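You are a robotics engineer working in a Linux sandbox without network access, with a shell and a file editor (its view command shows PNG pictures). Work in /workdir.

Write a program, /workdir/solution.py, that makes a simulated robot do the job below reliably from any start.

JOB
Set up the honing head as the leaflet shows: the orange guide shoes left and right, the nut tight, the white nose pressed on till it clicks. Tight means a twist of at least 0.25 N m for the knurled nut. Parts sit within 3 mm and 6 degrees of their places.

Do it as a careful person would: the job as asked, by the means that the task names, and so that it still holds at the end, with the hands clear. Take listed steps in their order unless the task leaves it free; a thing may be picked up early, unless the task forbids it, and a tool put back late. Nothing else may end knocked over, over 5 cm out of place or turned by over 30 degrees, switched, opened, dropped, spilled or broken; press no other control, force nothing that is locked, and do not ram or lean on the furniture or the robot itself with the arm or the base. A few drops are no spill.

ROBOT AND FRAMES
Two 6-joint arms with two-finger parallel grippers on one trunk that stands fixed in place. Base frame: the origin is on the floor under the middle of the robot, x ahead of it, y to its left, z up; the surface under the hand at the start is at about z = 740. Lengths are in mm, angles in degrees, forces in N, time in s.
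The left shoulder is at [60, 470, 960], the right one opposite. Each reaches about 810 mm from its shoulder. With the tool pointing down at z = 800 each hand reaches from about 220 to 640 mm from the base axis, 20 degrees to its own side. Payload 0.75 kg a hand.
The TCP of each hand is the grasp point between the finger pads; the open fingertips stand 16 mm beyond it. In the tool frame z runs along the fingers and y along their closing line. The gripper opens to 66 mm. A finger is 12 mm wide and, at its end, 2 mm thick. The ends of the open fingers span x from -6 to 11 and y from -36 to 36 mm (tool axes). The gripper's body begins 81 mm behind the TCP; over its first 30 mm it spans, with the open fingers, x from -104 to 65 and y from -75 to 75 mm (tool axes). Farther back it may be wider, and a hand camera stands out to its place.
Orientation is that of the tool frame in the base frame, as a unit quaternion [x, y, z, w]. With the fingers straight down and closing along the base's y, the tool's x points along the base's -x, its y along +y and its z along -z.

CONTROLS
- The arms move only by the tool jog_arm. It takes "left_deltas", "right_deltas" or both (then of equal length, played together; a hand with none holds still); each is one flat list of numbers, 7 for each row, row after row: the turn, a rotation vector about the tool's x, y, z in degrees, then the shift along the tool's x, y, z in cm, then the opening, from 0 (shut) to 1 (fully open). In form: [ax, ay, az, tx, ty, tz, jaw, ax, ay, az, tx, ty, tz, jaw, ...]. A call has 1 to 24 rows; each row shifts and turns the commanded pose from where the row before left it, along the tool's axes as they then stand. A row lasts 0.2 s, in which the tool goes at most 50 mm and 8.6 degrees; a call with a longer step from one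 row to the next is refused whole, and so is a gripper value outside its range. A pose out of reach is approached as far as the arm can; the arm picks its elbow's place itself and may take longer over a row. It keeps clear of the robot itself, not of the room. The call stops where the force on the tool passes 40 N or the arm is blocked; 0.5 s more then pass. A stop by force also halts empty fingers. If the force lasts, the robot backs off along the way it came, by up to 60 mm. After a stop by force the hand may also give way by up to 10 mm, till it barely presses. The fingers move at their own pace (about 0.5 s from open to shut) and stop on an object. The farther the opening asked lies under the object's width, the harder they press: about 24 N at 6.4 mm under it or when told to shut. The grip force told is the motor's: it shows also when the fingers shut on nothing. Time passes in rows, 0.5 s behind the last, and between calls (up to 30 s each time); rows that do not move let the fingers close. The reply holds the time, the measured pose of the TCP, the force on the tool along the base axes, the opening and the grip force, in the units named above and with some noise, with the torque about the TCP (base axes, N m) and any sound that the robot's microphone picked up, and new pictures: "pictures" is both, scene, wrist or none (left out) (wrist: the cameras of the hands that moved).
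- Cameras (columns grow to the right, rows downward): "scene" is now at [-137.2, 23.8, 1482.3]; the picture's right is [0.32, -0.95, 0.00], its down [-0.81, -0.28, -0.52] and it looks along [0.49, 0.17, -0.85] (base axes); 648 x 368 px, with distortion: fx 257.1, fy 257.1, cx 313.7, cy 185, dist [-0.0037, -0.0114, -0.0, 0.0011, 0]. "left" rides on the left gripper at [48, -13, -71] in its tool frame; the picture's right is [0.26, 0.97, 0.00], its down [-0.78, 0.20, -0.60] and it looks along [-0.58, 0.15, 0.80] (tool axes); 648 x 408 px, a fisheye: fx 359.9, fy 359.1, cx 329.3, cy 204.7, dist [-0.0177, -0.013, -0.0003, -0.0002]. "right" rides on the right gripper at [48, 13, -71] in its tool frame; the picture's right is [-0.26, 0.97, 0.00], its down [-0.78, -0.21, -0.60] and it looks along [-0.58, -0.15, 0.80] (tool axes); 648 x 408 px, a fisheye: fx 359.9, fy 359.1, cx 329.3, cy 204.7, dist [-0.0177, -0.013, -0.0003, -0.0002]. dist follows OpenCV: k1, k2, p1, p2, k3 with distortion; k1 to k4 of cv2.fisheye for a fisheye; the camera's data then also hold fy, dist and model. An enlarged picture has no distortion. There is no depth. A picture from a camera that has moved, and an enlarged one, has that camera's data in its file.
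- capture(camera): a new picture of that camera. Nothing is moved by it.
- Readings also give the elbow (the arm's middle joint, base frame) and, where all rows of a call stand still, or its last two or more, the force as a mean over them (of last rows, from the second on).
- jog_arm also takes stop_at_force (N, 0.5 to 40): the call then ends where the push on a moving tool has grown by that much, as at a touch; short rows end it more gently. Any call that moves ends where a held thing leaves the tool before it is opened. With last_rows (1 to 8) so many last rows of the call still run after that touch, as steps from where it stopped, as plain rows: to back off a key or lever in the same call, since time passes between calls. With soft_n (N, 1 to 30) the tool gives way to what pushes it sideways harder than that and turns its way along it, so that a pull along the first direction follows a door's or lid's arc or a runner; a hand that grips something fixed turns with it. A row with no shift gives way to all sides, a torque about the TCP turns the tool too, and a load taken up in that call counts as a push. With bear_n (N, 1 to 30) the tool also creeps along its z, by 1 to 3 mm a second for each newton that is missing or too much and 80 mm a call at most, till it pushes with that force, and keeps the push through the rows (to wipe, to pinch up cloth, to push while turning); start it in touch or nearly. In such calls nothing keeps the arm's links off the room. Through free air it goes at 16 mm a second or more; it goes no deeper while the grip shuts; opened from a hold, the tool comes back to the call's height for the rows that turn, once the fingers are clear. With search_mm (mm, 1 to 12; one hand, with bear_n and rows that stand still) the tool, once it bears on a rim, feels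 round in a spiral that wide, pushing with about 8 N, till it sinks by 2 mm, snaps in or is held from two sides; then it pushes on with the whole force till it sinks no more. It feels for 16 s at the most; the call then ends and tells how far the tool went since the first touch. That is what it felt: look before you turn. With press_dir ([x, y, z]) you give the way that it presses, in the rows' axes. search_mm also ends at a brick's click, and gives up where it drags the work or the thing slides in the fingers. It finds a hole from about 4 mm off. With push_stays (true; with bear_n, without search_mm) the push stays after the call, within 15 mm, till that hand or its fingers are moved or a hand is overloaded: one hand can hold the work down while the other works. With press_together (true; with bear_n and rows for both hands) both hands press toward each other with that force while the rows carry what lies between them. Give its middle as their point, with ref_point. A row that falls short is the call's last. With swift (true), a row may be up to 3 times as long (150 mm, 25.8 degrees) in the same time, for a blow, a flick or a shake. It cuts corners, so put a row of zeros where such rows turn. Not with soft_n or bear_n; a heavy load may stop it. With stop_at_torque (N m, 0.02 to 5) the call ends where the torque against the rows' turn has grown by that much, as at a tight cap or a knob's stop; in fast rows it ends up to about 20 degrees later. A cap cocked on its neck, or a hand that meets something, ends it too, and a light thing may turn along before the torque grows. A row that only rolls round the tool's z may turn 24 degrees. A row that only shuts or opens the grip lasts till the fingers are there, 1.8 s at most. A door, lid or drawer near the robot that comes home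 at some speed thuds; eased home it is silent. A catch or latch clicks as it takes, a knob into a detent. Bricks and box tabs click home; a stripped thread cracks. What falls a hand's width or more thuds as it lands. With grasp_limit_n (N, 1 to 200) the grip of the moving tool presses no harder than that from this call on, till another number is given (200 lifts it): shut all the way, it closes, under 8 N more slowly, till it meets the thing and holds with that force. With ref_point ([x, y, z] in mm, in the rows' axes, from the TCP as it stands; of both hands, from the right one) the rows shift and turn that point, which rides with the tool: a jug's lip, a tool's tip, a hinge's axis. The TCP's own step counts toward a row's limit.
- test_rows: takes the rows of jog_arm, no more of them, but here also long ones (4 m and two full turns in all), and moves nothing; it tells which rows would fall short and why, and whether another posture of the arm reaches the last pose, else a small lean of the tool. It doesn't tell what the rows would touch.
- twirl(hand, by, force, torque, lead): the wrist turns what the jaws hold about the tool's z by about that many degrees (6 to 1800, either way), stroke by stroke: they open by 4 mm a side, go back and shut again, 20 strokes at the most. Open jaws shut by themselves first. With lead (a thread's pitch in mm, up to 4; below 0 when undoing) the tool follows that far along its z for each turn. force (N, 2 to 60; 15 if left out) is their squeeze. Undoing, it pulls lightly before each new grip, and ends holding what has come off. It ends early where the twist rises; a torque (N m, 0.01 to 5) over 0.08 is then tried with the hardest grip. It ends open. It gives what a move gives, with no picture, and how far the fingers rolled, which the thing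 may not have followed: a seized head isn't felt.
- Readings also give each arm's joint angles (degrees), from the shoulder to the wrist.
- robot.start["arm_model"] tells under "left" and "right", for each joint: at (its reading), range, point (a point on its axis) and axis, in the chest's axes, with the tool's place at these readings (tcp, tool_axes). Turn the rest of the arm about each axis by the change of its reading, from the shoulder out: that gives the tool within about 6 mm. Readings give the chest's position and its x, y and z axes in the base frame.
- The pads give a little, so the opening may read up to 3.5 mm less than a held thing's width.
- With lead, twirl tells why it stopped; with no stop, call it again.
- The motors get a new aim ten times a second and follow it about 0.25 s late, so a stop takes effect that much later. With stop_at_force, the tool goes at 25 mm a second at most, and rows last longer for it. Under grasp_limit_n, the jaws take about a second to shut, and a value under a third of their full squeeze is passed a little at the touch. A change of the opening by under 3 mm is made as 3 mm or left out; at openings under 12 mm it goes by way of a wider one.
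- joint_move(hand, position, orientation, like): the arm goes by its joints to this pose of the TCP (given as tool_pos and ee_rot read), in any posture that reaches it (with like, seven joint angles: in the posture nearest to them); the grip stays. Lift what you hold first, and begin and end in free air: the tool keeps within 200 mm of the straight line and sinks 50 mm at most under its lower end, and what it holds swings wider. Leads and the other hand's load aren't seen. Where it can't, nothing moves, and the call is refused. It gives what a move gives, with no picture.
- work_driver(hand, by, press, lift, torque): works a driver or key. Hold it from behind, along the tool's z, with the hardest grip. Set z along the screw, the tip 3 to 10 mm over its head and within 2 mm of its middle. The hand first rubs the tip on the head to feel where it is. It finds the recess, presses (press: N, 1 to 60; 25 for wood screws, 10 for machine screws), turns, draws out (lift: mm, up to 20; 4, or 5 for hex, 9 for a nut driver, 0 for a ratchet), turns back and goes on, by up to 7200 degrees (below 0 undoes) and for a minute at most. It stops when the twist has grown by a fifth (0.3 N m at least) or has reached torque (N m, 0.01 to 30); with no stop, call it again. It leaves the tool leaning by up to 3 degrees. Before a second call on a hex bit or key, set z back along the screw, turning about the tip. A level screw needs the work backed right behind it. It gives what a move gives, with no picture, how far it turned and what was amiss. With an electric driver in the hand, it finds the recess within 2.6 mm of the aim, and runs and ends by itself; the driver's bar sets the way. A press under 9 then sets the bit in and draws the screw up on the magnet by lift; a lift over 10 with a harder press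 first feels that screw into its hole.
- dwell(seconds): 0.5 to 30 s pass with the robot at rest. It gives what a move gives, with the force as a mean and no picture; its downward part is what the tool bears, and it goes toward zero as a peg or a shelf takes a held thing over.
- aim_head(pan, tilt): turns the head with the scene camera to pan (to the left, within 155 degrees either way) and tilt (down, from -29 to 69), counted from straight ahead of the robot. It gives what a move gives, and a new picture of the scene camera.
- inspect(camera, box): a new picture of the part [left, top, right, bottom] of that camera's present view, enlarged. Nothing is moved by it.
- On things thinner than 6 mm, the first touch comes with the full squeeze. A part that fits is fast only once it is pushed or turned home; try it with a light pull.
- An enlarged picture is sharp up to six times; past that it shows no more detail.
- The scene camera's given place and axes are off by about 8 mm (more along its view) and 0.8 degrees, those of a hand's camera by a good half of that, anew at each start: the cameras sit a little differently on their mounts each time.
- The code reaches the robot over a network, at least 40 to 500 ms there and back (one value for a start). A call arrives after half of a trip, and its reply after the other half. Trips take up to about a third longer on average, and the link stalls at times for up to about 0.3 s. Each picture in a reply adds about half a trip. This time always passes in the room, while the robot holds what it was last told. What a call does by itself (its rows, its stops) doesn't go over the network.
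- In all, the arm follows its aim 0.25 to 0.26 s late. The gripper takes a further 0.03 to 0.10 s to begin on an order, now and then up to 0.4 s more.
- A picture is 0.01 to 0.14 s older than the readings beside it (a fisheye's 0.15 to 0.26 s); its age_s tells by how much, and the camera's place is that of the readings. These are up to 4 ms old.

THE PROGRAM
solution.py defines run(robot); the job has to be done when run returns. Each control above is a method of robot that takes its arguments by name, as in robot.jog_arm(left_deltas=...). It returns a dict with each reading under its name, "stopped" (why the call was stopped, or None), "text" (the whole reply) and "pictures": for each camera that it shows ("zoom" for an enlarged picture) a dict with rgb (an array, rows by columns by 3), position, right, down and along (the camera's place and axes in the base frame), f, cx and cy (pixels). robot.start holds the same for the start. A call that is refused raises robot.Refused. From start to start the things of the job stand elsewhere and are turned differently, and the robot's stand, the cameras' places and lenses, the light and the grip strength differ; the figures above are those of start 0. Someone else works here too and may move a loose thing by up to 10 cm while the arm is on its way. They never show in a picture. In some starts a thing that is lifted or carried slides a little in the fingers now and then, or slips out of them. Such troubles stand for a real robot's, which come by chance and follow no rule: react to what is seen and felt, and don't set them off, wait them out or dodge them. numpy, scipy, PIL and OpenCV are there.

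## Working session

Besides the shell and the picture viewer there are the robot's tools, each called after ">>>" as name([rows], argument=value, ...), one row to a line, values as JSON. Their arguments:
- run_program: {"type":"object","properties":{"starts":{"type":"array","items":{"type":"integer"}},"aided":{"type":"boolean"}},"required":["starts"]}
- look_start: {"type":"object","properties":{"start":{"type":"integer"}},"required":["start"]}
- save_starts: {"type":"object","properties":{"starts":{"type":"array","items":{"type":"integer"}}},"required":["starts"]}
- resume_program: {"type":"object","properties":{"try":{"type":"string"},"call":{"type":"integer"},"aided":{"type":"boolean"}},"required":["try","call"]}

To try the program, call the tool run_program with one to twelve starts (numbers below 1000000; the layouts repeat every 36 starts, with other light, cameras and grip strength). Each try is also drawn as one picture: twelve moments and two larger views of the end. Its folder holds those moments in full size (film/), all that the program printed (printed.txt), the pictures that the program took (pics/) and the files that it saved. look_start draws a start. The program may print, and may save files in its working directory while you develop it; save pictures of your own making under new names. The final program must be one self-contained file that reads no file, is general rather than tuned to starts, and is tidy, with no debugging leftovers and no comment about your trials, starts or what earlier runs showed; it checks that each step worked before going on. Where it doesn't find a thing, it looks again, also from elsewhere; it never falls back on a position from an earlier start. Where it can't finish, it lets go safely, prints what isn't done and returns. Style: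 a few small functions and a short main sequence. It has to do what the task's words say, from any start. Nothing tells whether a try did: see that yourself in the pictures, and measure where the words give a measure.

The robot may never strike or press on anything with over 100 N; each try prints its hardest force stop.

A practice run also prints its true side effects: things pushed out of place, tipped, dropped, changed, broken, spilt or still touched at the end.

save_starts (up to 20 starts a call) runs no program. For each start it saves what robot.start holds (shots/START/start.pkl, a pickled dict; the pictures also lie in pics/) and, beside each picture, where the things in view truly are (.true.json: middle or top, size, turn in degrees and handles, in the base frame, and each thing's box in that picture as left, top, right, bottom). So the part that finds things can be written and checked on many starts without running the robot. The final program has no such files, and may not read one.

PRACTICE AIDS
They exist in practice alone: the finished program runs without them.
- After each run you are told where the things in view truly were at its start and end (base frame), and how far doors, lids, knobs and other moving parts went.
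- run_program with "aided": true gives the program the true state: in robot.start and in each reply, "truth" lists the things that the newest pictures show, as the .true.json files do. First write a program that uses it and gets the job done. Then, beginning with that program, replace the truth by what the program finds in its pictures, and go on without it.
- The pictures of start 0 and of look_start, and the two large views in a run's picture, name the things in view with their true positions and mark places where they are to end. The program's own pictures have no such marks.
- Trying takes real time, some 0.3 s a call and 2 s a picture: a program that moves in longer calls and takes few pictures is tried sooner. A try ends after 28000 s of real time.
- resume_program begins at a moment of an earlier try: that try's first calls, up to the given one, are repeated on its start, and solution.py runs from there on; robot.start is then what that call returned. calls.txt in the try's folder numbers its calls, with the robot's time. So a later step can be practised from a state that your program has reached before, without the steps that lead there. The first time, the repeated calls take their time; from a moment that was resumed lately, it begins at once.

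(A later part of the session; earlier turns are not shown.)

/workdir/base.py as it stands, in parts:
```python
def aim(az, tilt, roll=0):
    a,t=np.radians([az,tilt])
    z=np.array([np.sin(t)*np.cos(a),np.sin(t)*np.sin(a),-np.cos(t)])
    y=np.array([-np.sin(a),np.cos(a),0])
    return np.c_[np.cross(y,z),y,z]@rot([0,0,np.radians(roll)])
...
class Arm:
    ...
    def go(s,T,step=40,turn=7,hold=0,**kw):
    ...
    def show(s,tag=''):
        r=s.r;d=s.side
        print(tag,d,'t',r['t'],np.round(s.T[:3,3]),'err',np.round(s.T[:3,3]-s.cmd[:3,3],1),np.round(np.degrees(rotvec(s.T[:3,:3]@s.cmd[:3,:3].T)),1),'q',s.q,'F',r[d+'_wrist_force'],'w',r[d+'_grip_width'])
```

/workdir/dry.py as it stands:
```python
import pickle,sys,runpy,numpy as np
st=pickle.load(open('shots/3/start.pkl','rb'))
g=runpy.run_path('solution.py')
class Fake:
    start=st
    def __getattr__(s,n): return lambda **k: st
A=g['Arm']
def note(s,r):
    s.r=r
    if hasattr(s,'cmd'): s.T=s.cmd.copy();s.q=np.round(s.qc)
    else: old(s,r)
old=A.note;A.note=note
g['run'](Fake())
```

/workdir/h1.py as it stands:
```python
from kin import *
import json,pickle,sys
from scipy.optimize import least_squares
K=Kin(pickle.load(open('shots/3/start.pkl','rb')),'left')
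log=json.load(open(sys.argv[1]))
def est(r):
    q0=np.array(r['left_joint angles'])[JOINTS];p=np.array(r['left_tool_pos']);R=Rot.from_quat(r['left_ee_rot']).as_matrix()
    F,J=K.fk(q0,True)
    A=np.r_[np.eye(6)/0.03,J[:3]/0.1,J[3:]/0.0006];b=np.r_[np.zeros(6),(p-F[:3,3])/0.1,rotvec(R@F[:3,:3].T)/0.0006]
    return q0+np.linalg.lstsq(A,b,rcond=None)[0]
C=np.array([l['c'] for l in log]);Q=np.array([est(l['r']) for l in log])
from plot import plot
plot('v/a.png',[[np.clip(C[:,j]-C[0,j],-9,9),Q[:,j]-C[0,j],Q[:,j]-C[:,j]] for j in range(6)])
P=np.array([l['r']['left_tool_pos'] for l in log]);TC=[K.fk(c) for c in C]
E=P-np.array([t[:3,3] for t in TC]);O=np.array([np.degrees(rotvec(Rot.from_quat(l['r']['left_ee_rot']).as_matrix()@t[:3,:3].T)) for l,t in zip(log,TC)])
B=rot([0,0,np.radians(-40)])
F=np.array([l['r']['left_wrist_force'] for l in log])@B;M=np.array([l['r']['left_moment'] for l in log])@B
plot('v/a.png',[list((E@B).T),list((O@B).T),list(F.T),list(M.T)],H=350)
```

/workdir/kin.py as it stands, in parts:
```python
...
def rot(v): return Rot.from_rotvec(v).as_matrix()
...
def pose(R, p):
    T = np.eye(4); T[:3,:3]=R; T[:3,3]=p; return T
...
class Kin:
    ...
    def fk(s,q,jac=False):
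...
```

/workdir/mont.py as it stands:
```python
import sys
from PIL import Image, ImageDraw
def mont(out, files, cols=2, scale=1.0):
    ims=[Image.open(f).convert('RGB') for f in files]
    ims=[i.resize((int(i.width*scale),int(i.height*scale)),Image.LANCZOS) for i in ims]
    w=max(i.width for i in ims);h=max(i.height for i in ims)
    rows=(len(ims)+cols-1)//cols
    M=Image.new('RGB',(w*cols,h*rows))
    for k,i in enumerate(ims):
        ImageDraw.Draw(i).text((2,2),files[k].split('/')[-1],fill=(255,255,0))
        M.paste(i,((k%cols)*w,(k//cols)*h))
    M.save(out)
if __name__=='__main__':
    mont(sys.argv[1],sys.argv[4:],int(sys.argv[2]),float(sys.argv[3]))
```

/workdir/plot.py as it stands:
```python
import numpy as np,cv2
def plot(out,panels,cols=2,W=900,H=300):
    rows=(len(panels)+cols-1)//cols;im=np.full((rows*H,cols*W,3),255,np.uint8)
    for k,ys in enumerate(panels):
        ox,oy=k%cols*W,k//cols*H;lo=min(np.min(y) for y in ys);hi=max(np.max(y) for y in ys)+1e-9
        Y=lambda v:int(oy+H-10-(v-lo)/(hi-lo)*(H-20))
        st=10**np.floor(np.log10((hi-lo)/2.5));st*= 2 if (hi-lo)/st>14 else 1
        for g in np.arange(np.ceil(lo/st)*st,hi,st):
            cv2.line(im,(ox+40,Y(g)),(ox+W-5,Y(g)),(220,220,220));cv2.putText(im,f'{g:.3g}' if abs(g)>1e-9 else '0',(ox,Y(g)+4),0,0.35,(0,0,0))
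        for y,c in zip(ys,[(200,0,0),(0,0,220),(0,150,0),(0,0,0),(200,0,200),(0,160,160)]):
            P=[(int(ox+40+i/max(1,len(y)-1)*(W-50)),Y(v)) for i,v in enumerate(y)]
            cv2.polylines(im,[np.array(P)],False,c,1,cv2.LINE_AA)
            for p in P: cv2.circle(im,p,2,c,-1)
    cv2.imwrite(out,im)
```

View /workdir/v/a.png

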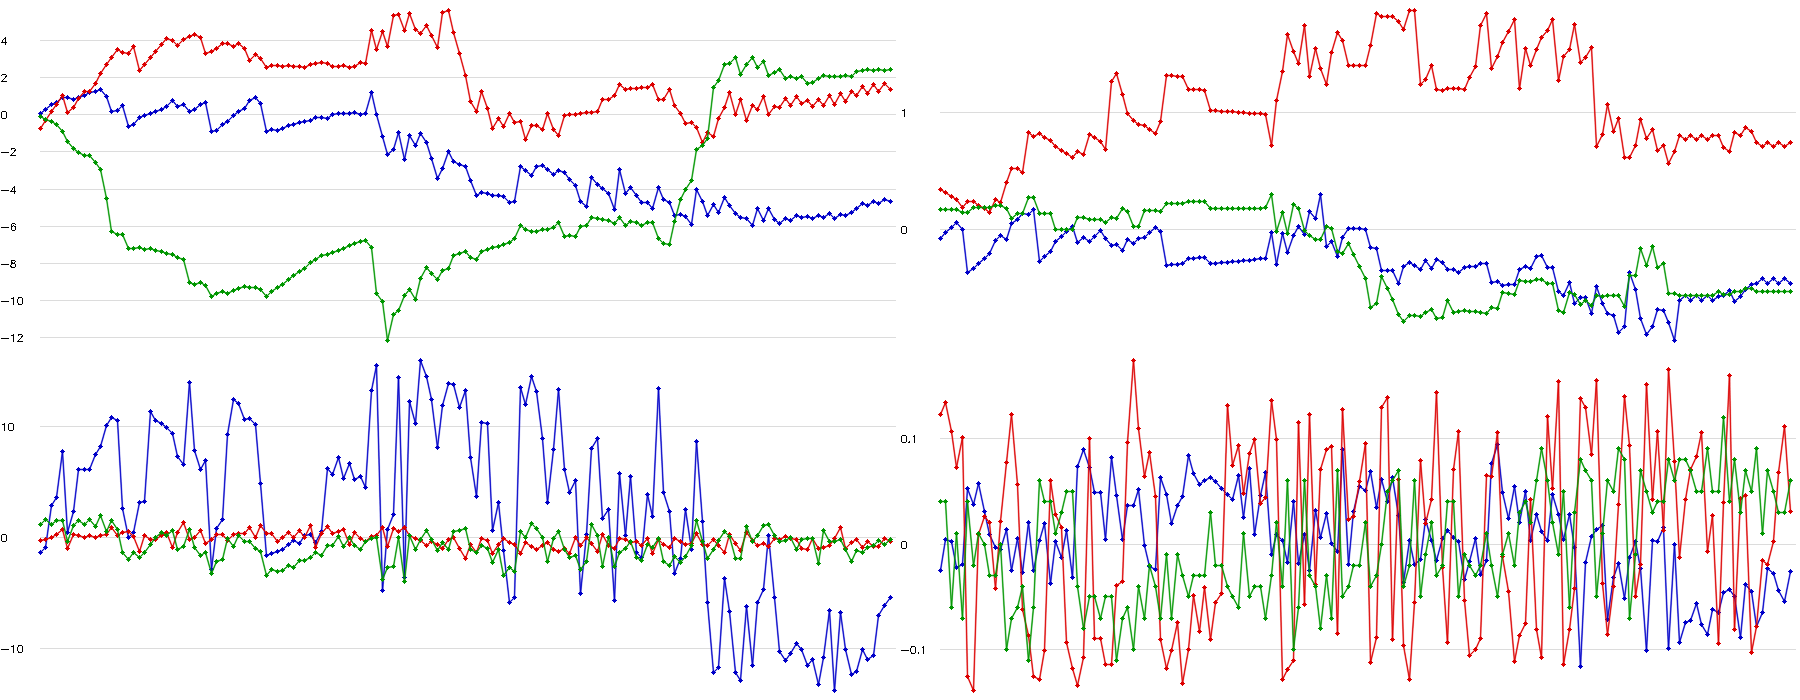

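```bash
cd /workdir; cat >> h1.py <<'E'
tau=[]
for l,q in zip(log,Q):
    _,J=K.fk(q,True);J=J*180/np.pi
    tau.append(-(J[:3].T@np.array(l['r']['left_wrist_force'])/1000+J[3:].T@np.array(l['r']['left_moment'])))
tau=np.array(tau)
plot('v/a.png',[[C[:,j]-Q[:,j],tau[:,j]/np.percentile(abs(tau[:,j]),95)*0.5] for j in range(6)])
print(np.percentile(abs(tau),95,axis=0))
E
python3 h1.py runs/007_start3/hyst.json
```

```text
[0.7513283  1.82432511 3.21984843 0.21822941 2.41926698 0.11273179]
```

View /workdir/v/a.png

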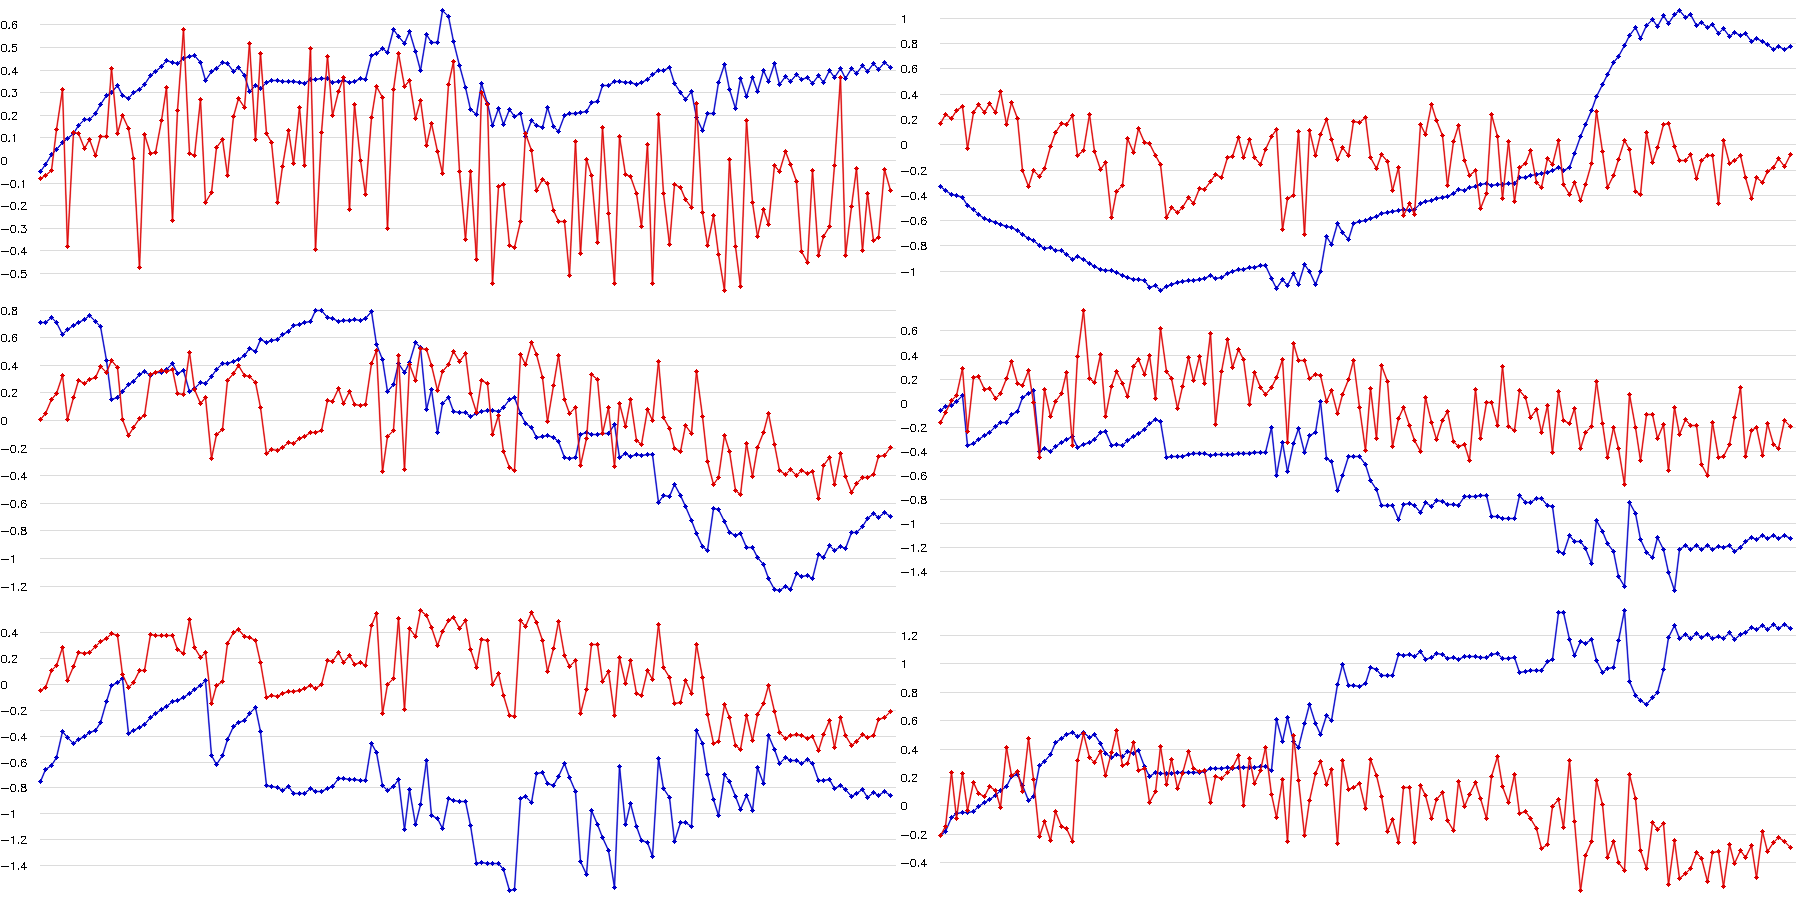

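```bash
cd /workdir; cat > e4.py <<'E'
import json
def run(robot):
    L=Arm(robot,'left');log=[]
    T=pose(aim(-40,30),[550,50,930]);L.go(T)
    def step(d,w=(0,0,0),**kw):
        T=L.cmd.copy();T[:3,3]+=d;T[:3,:3]=T[:3,:3]@rot(np.radians(w));L.go(T,**kw)
        log.append(dict(c=list(L.qc),r={k:v for k,v in L.r.items() if k.startswith('left') or k=='t'}))
    for k in range(3):
        for i in range(20): step([0,0,-0.5])
        step([0,0,25]);step([0,0,-15])
    for k in range(3):
        for i in range(20): step([0,0,0],[0,0.1,0])
        step([0,0,0],[0,-5,0]);step([0,0,0],[0,3,0])
    for k in range(8):
        step([0,0,25]);step([0,0,-25],step=2)
    for k in range(8):
        step([0,0,25]);step([0,0,-25],stop_at_force=30)
    json.dump(log,open('hyst.json','w'))
E
cat kin.py base.py e4.py > solution.py; python3 - <<'E'
s=open('/workdir/h1.py').read()
s=s[:s.index('tau=[]')].replace("plot('v/a.png',[list((E@B).T),list((O@B).T),list(F.T),list(M.T)],H=350)","plot('v/a.png',[[Q[:,j]-C[:,j]] for j in range(6)]+[list((E@B).T),list((O@B).T),list(F.T),list(M.T)],H=220)")
open('/workdir/h1.py','w').write(s)
E
```

```text
(no output)
```

>>> run_program(starts=[3])

```text
start 3: the program ran to its end; ended at 157 s after 165 calls; force stops 0; side effects: none; picture: runs/008_start3/film.png
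truly, at the start (base frame, mm): lower keeper ring middle [546.0, 192.0, 745.0], turned -122.0 degrees; honing stone middle [580.0, -88.0, 774.0], turned 180.0 degrees; honing stone middle [580.0, -133.0, 774.0], turned 180.0 degrees; honing stone middle [580.0, -178.0, 774.0], turned 180.0 degrees; honing stone middle [580.0, -223.0, 774.0], turned 180.0 degrees; guide shoe middle [580.0, -268.0, 774.0], turned 180.0 degrees; guide shoe middle [580.0, -313.0, 774.0], turned 180.0 degrees; return spring middle [620.0, 262.0, 767.0], turned -90.0 degrees; feed cone middle [620.0, 218.0, 775.0], turned -90.0 degrees; upper keeper ring middle [423.0, 218.0, 745.0], turned -77.0 degrees; knurled nut middle [418.0, 13.0, 746.0], turned -89.0 degrees; pilot nose middle [420.0, -183.0, 753.0], turned -93.0 degrees
truly, at the end (base frame, mm): lower keeper ring middle [546.0, 192.0, 745.0], turned -122.0 degrees; honing stone middle [580.0, -88.0, 774.0], turned 180.0 degrees; honing stone middle [580.0, -133.0, 774.0], turned 180.0 degrees; honing stone middle [580.0, -178.0, 774.0], turned 180.0 degrees; honing stone middle [580.0, -223.0, 774.0], turned 180.0 degrees; guide shoe middle [580.0, -268.0, 774.0], turned 180.0 degrees; guide shoe middle [580.0, -313.0, 774.0], turned 180.0 degrees; return spring middle [620.0, 262.0, 767.0], turned -90.0 degrees; feed cone middle [620.0, 218.0, 775.0], turned -90.0 degrees; upper keeper ring middle [423.0, 218.0, 745.0], turned -77.0 degrees; knurled nut middle [418.0, 13.0, 746.0], turned -89.0 degrees; pilot nose middle [420.0, -183.0, 753.0], turned -93.0 degrees; leaflet middle [763.0, -141.0, 873.0], turned -82.0 degrees
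```

```bash
cd /workdir; sleep 5; python3 h1.py runs/008_start3/hyst.json
```

```text
(no output)
```

View /workdir/v/a.png

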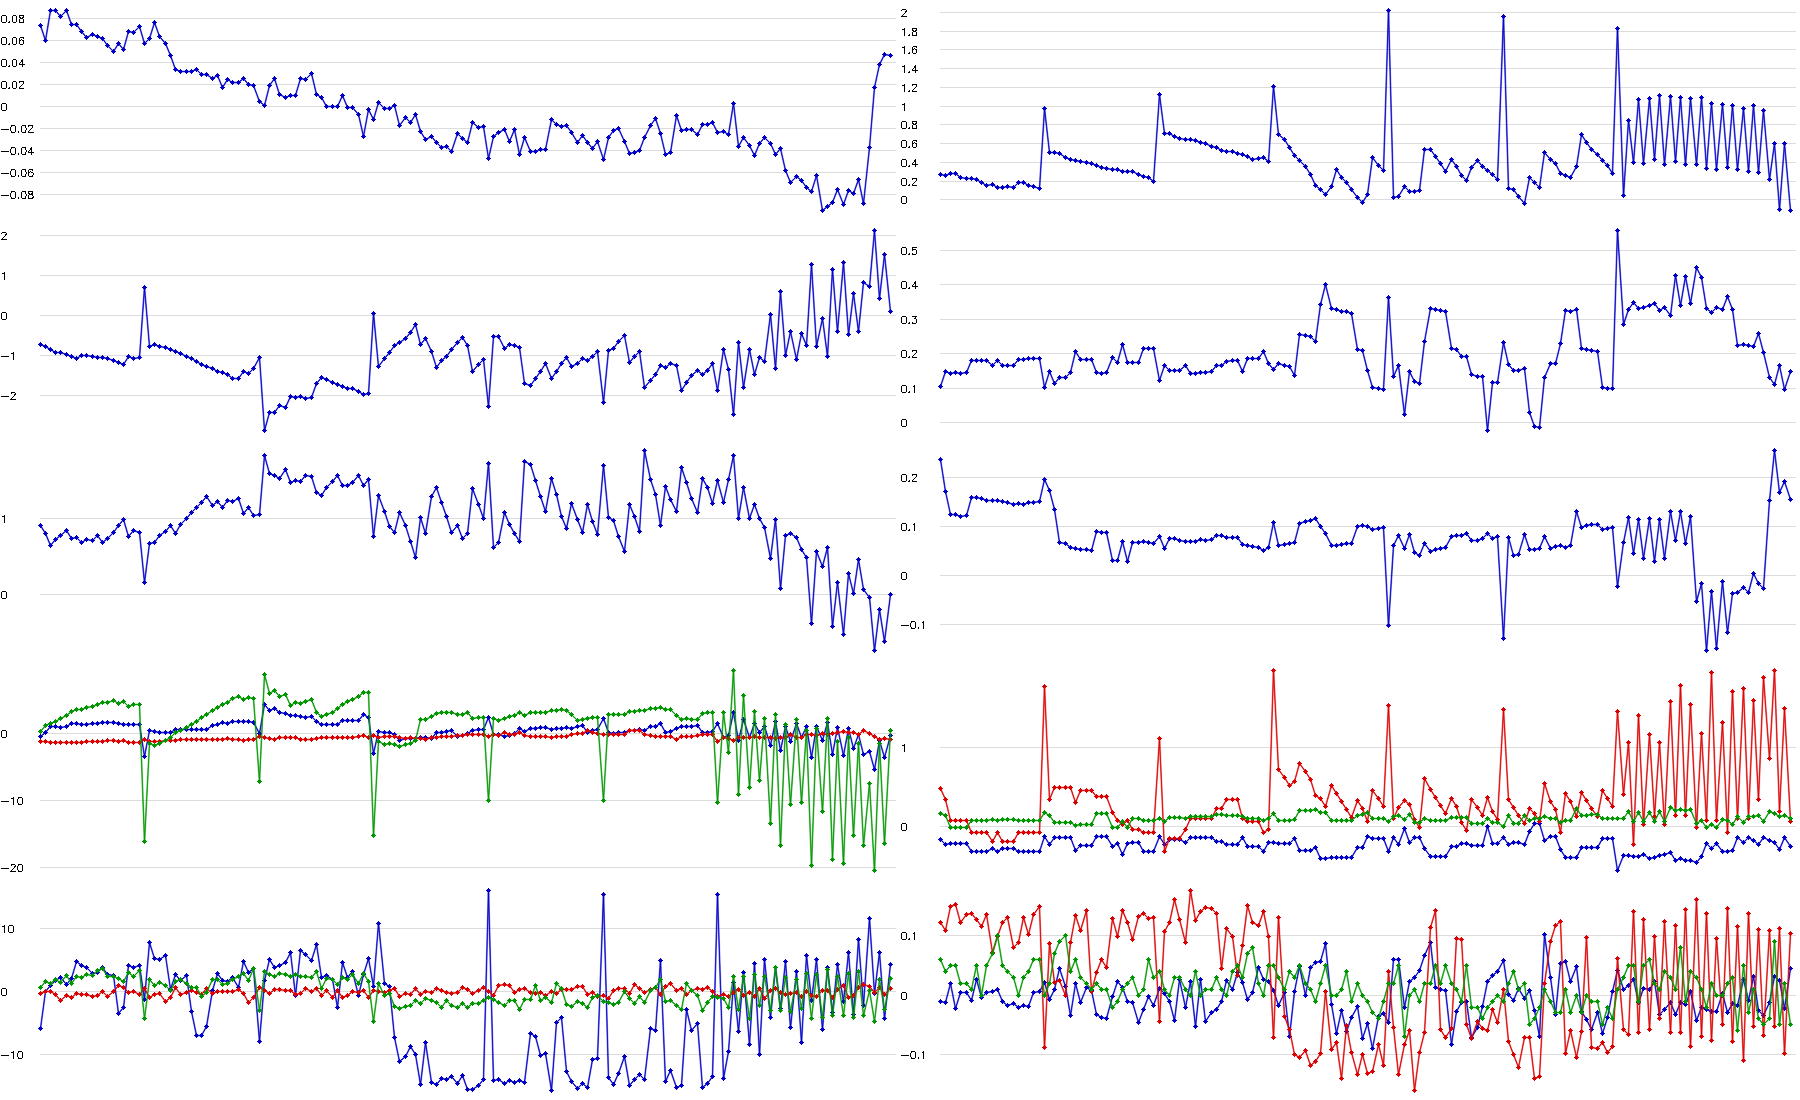

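```bash
cd /workdir
cat > e5.py <<'E'
def run(robot):
    L=Arm(robot,'left');R=Arm(robot,'right')
    L.go(pose(aim(0,0),[300,330,850]));R.go(pose(aim(0,0),[300,-330,850]))
    for j in (1,0.6,0.25,0):
        for A in (L,R):
            A.jaw=j;A.go(A.cmd,hold=5);A.show()
            robot.inspect(camera=A.side,box=[169,45,489,365] if j>0.3 else [239,115,419,295])
    L.jaw=0.4;R.jaw=1
    R.go(pose(aim(60,35),[330,-110,900]))
    for az,t in ((-30,0),(-75,0),(-120,0),(60,0)):
        L.go(pose(aim(az,t),[380,10,890]),hold=2);L.show()
        robot.inspect(camera='right',box=[189,105,469,385])
    robot.capture(camera='scene')
E
cat kin.py base.py e5.py > solution.py; python3 dry.py | tail -4 | cut -c1-150
```

```text
 left t 0.0 [380.  10. 890.] err [0. 0. 0.] [0. 0. 0.] q [55. 48. 48.  0. 85. 25.] F [-0.2, -0.9, -0.3] w 66.0
 left t 0.0 [380.  10. 890.] err [0. 0. 0.] [0. 0. 0.] q [ 55.  48.  48.  -0.  85. -20.] F [-0.2, -0.9, -0.3] w 66.0
 left t 0.0 [380.  10. 890.] err [0. 0. 0.] [0. 0. 0.] q [ 55.  48.  48.  -0.  85. -65.] F [-0.2, -0.9, -0.3] w 66.0
 left t 0.0 [380.  10. 890.] err [0. 0. 0.] [0. 0. 0.] q [ 55.  48.  48.   0.  85. 115.] F [-0.2, -0.9, -0.3] w 66.0
```

```bash
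cd /workdir; sed -i 's/aim(60,35),\[330,-110,900\]/aim(70,30),[320,-170,930]/; s/box=\[189,105,469,385\]/box=[209,145,449,385]/' e5.py; cat kin.py base.py e5.py > solution.py; python3 dry.py | tail -1 | cut -c1-150
```

```text
 left t 0.0 [380.  10. 890.] err [0. 0. 0.] [0. 0. 0.] q [ 55.  48.  48.   0.  85. 115.] F [-0.2, -0.9, -0.3] w 66.0
```

>>> run_program(starts=[3])

```text
start 3: the program ran to its end; ended at 38 s after 29 calls; force stops 0; side effects: none; picture: runs/009_start3/film.png
truly, at the start (base frame, mm): lower keeper ring middle [546.0, 192.0, 745.0], turned -122.0 degrees; honing stone middle [580.0, -88.0, 774.0], turned 180.0 degrees; honing stone middle [580.0, -133.0, 774.0], turned 180.0 degrees; honing stone middle [580.0, -178.0, 774.0], turned 180.0 degrees; honing stone middle [580.0, -223.0, 774.0], turned 180.0 degrees; guide shoe middle [580.0, -268.0, 774.0], turned 180.0 degrees; guide shoe middle [580.0, -313.0, 774.0], turned 180.0 degrees; return spring middle [620.0, 262.0, 767.0], turned -90.0 degrees; feed cone middle [620.0, 218.0, 775.0], turned -90.0 degrees; upper keeper ring middle [423.0, 218.0, 745.0], turned -77.0 degrees; knurled nut middle [418.0, 13.0, 746.0], turned -89.0 degrees; pilot nose middle [420.0, -183.0, 753.0], turned -93.0 degrees
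truly, at the end (base frame, mm): lower keeper ring middle [546.0, 192.0, 745.0], turned -122.0 degrees; honing stone middle [580.0, -88.0, 774.0], turned 180.0 degrees; honing stone middle [580.0, -133.0, 774.0], turned 180.0 degrees; honing stone middle [580.0, -178.0, 774.0], turned 180.0 degrees; honing stone middle [580.0, -223.0, 774.0], turned 180.0 degrees; guide shoe middle [580.0, -268.0, 774.0], turned 180.0 degrees; guide shoe middle [580.0, -313.0, 774.0], turned 180.0 degrees; return spring middle [620.0, 262.0, 767.0], turned -90.0 degrees; feed cone middle [620.0, 218.0, 775.0], turned -90.0 degrees; upper keeper ring middle [423.0, 218.0, 745.0], turned -77.0 degrees; knurled nut middle [418.0, 13.0, 746.0], turned -89.0 degrees; pilot nose middle [420.0, -183.0, 753.0], turned -93.0 degrees; leaflet middle [763.0, -141.0, 873.0], turned -82.0 degrees
 left t 5.8 [303. 326. 849.] err [ 3.1 -4.3 -0.8] [-0.3  0.3 -0.2] q [ 30.4   1.6 132.6   0.7  45.8  29.7] F [3.6, -2.2, -1.7] w 66.0
 right t 7.7 [ 302. -325.  856.] err [2.1 4.6 6.1] [ 0.5 -0.3  0.1] q [ 30.6   0.2 132.7   0.4  46.7  30.2] F [-0.1, -0.6, 2.0] w 66.0
 left t 9.9 [303. 326. 849.] err [ 3.  -4.2 -1. ] [-0.5  0.1 -0.3] q [ 30.4   1.5 132.8   0.8  45.5  29.5] F [4.4, -3.6, -2.3] w 40.1
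 right t 12.0 [ 302. -325.  856.] err [1.8 4.9 5.7] [ 0.7 -0.2  0.1] q [ 30.6   0.2 132.8   0.7  46.6  29.9] F [0.2, 1.6, 1.7] w 40.1
 left t 14.1 [302. 326. 849.] err [ 2.3 -4.4 -1.3] [-0.6  0.2  0. ] q [ 30.3   1.5 132.9   0.9  45.5  29.6] F [3.7, -3.0, -1.4] w 17.0
 right t 16.2 [ 302. -326.  855.] err [1.6 4.2 4.9] [ 0.5 -0.1  0.2] q [ 30.5   0.3 132.8   0.6  46.6  29.9] F [-1.7, -1.8, 1.2] w 17.0
 left t 18.3 [302. 327. 849.] err [ 2.4 -3.4 -1.3] [-0.3  0.1 -0.1] q [ 30.3   1.4 133.    0.6  45.5  29.7] F [2.5, -0.9, -1.3] w 0.0
 right t 20.4 [ 302. -326.  854.] err [1.5 4.1 4.1] [ 0.7 -0.3  0.3] q [ 30.5   0.3 133.    0.6  46.1  29.8] F [3.0, 3.3, 0.1] w 0.0
 left t 26.1 [383.  10. 889.] err [ 2.7  0.  -0.7] [0.3 0.1 0.3] q [55.  48.4 46.4 -0.1 85.5 25.3] F [-8.8, 12.5, -0.8] w 25.9
 left t 28.6 [382.  11. 887.] err [ 2.   0.7 -2.7] [0.5 0.2 0.7] q [ 55.   48.4  46.8  -0.1  85.3 -19.3] F [0.9, -1.2, 0.3] w 25.9
 left t 31.1 [381.  12. 882.] err [ 0.6  2.3 -7.6] [0.8 0.5 0.3] q [ 55.   48.4  47.8  -0.1  84.7 -64.7] F [1.9, -1.8, -2.1] w 25.9
 left t 38.0 [382.  11. 885.] err [ 1.9  1.3 -4.7] [ 0.7  0.2 -0.4] q [ 5.500e+01  4.840e+01  4.730e+01 -1.000e-01  8.490e+01  1.146e+02] F [-2.3, 5.2, -1.8] w 25.9
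```

```bash
cd /workdir; sleep 8; python3 mont.py v/a.png 4 0.65 runs/009_start3/pics/*zoom.png
```

```text
(no output)
```

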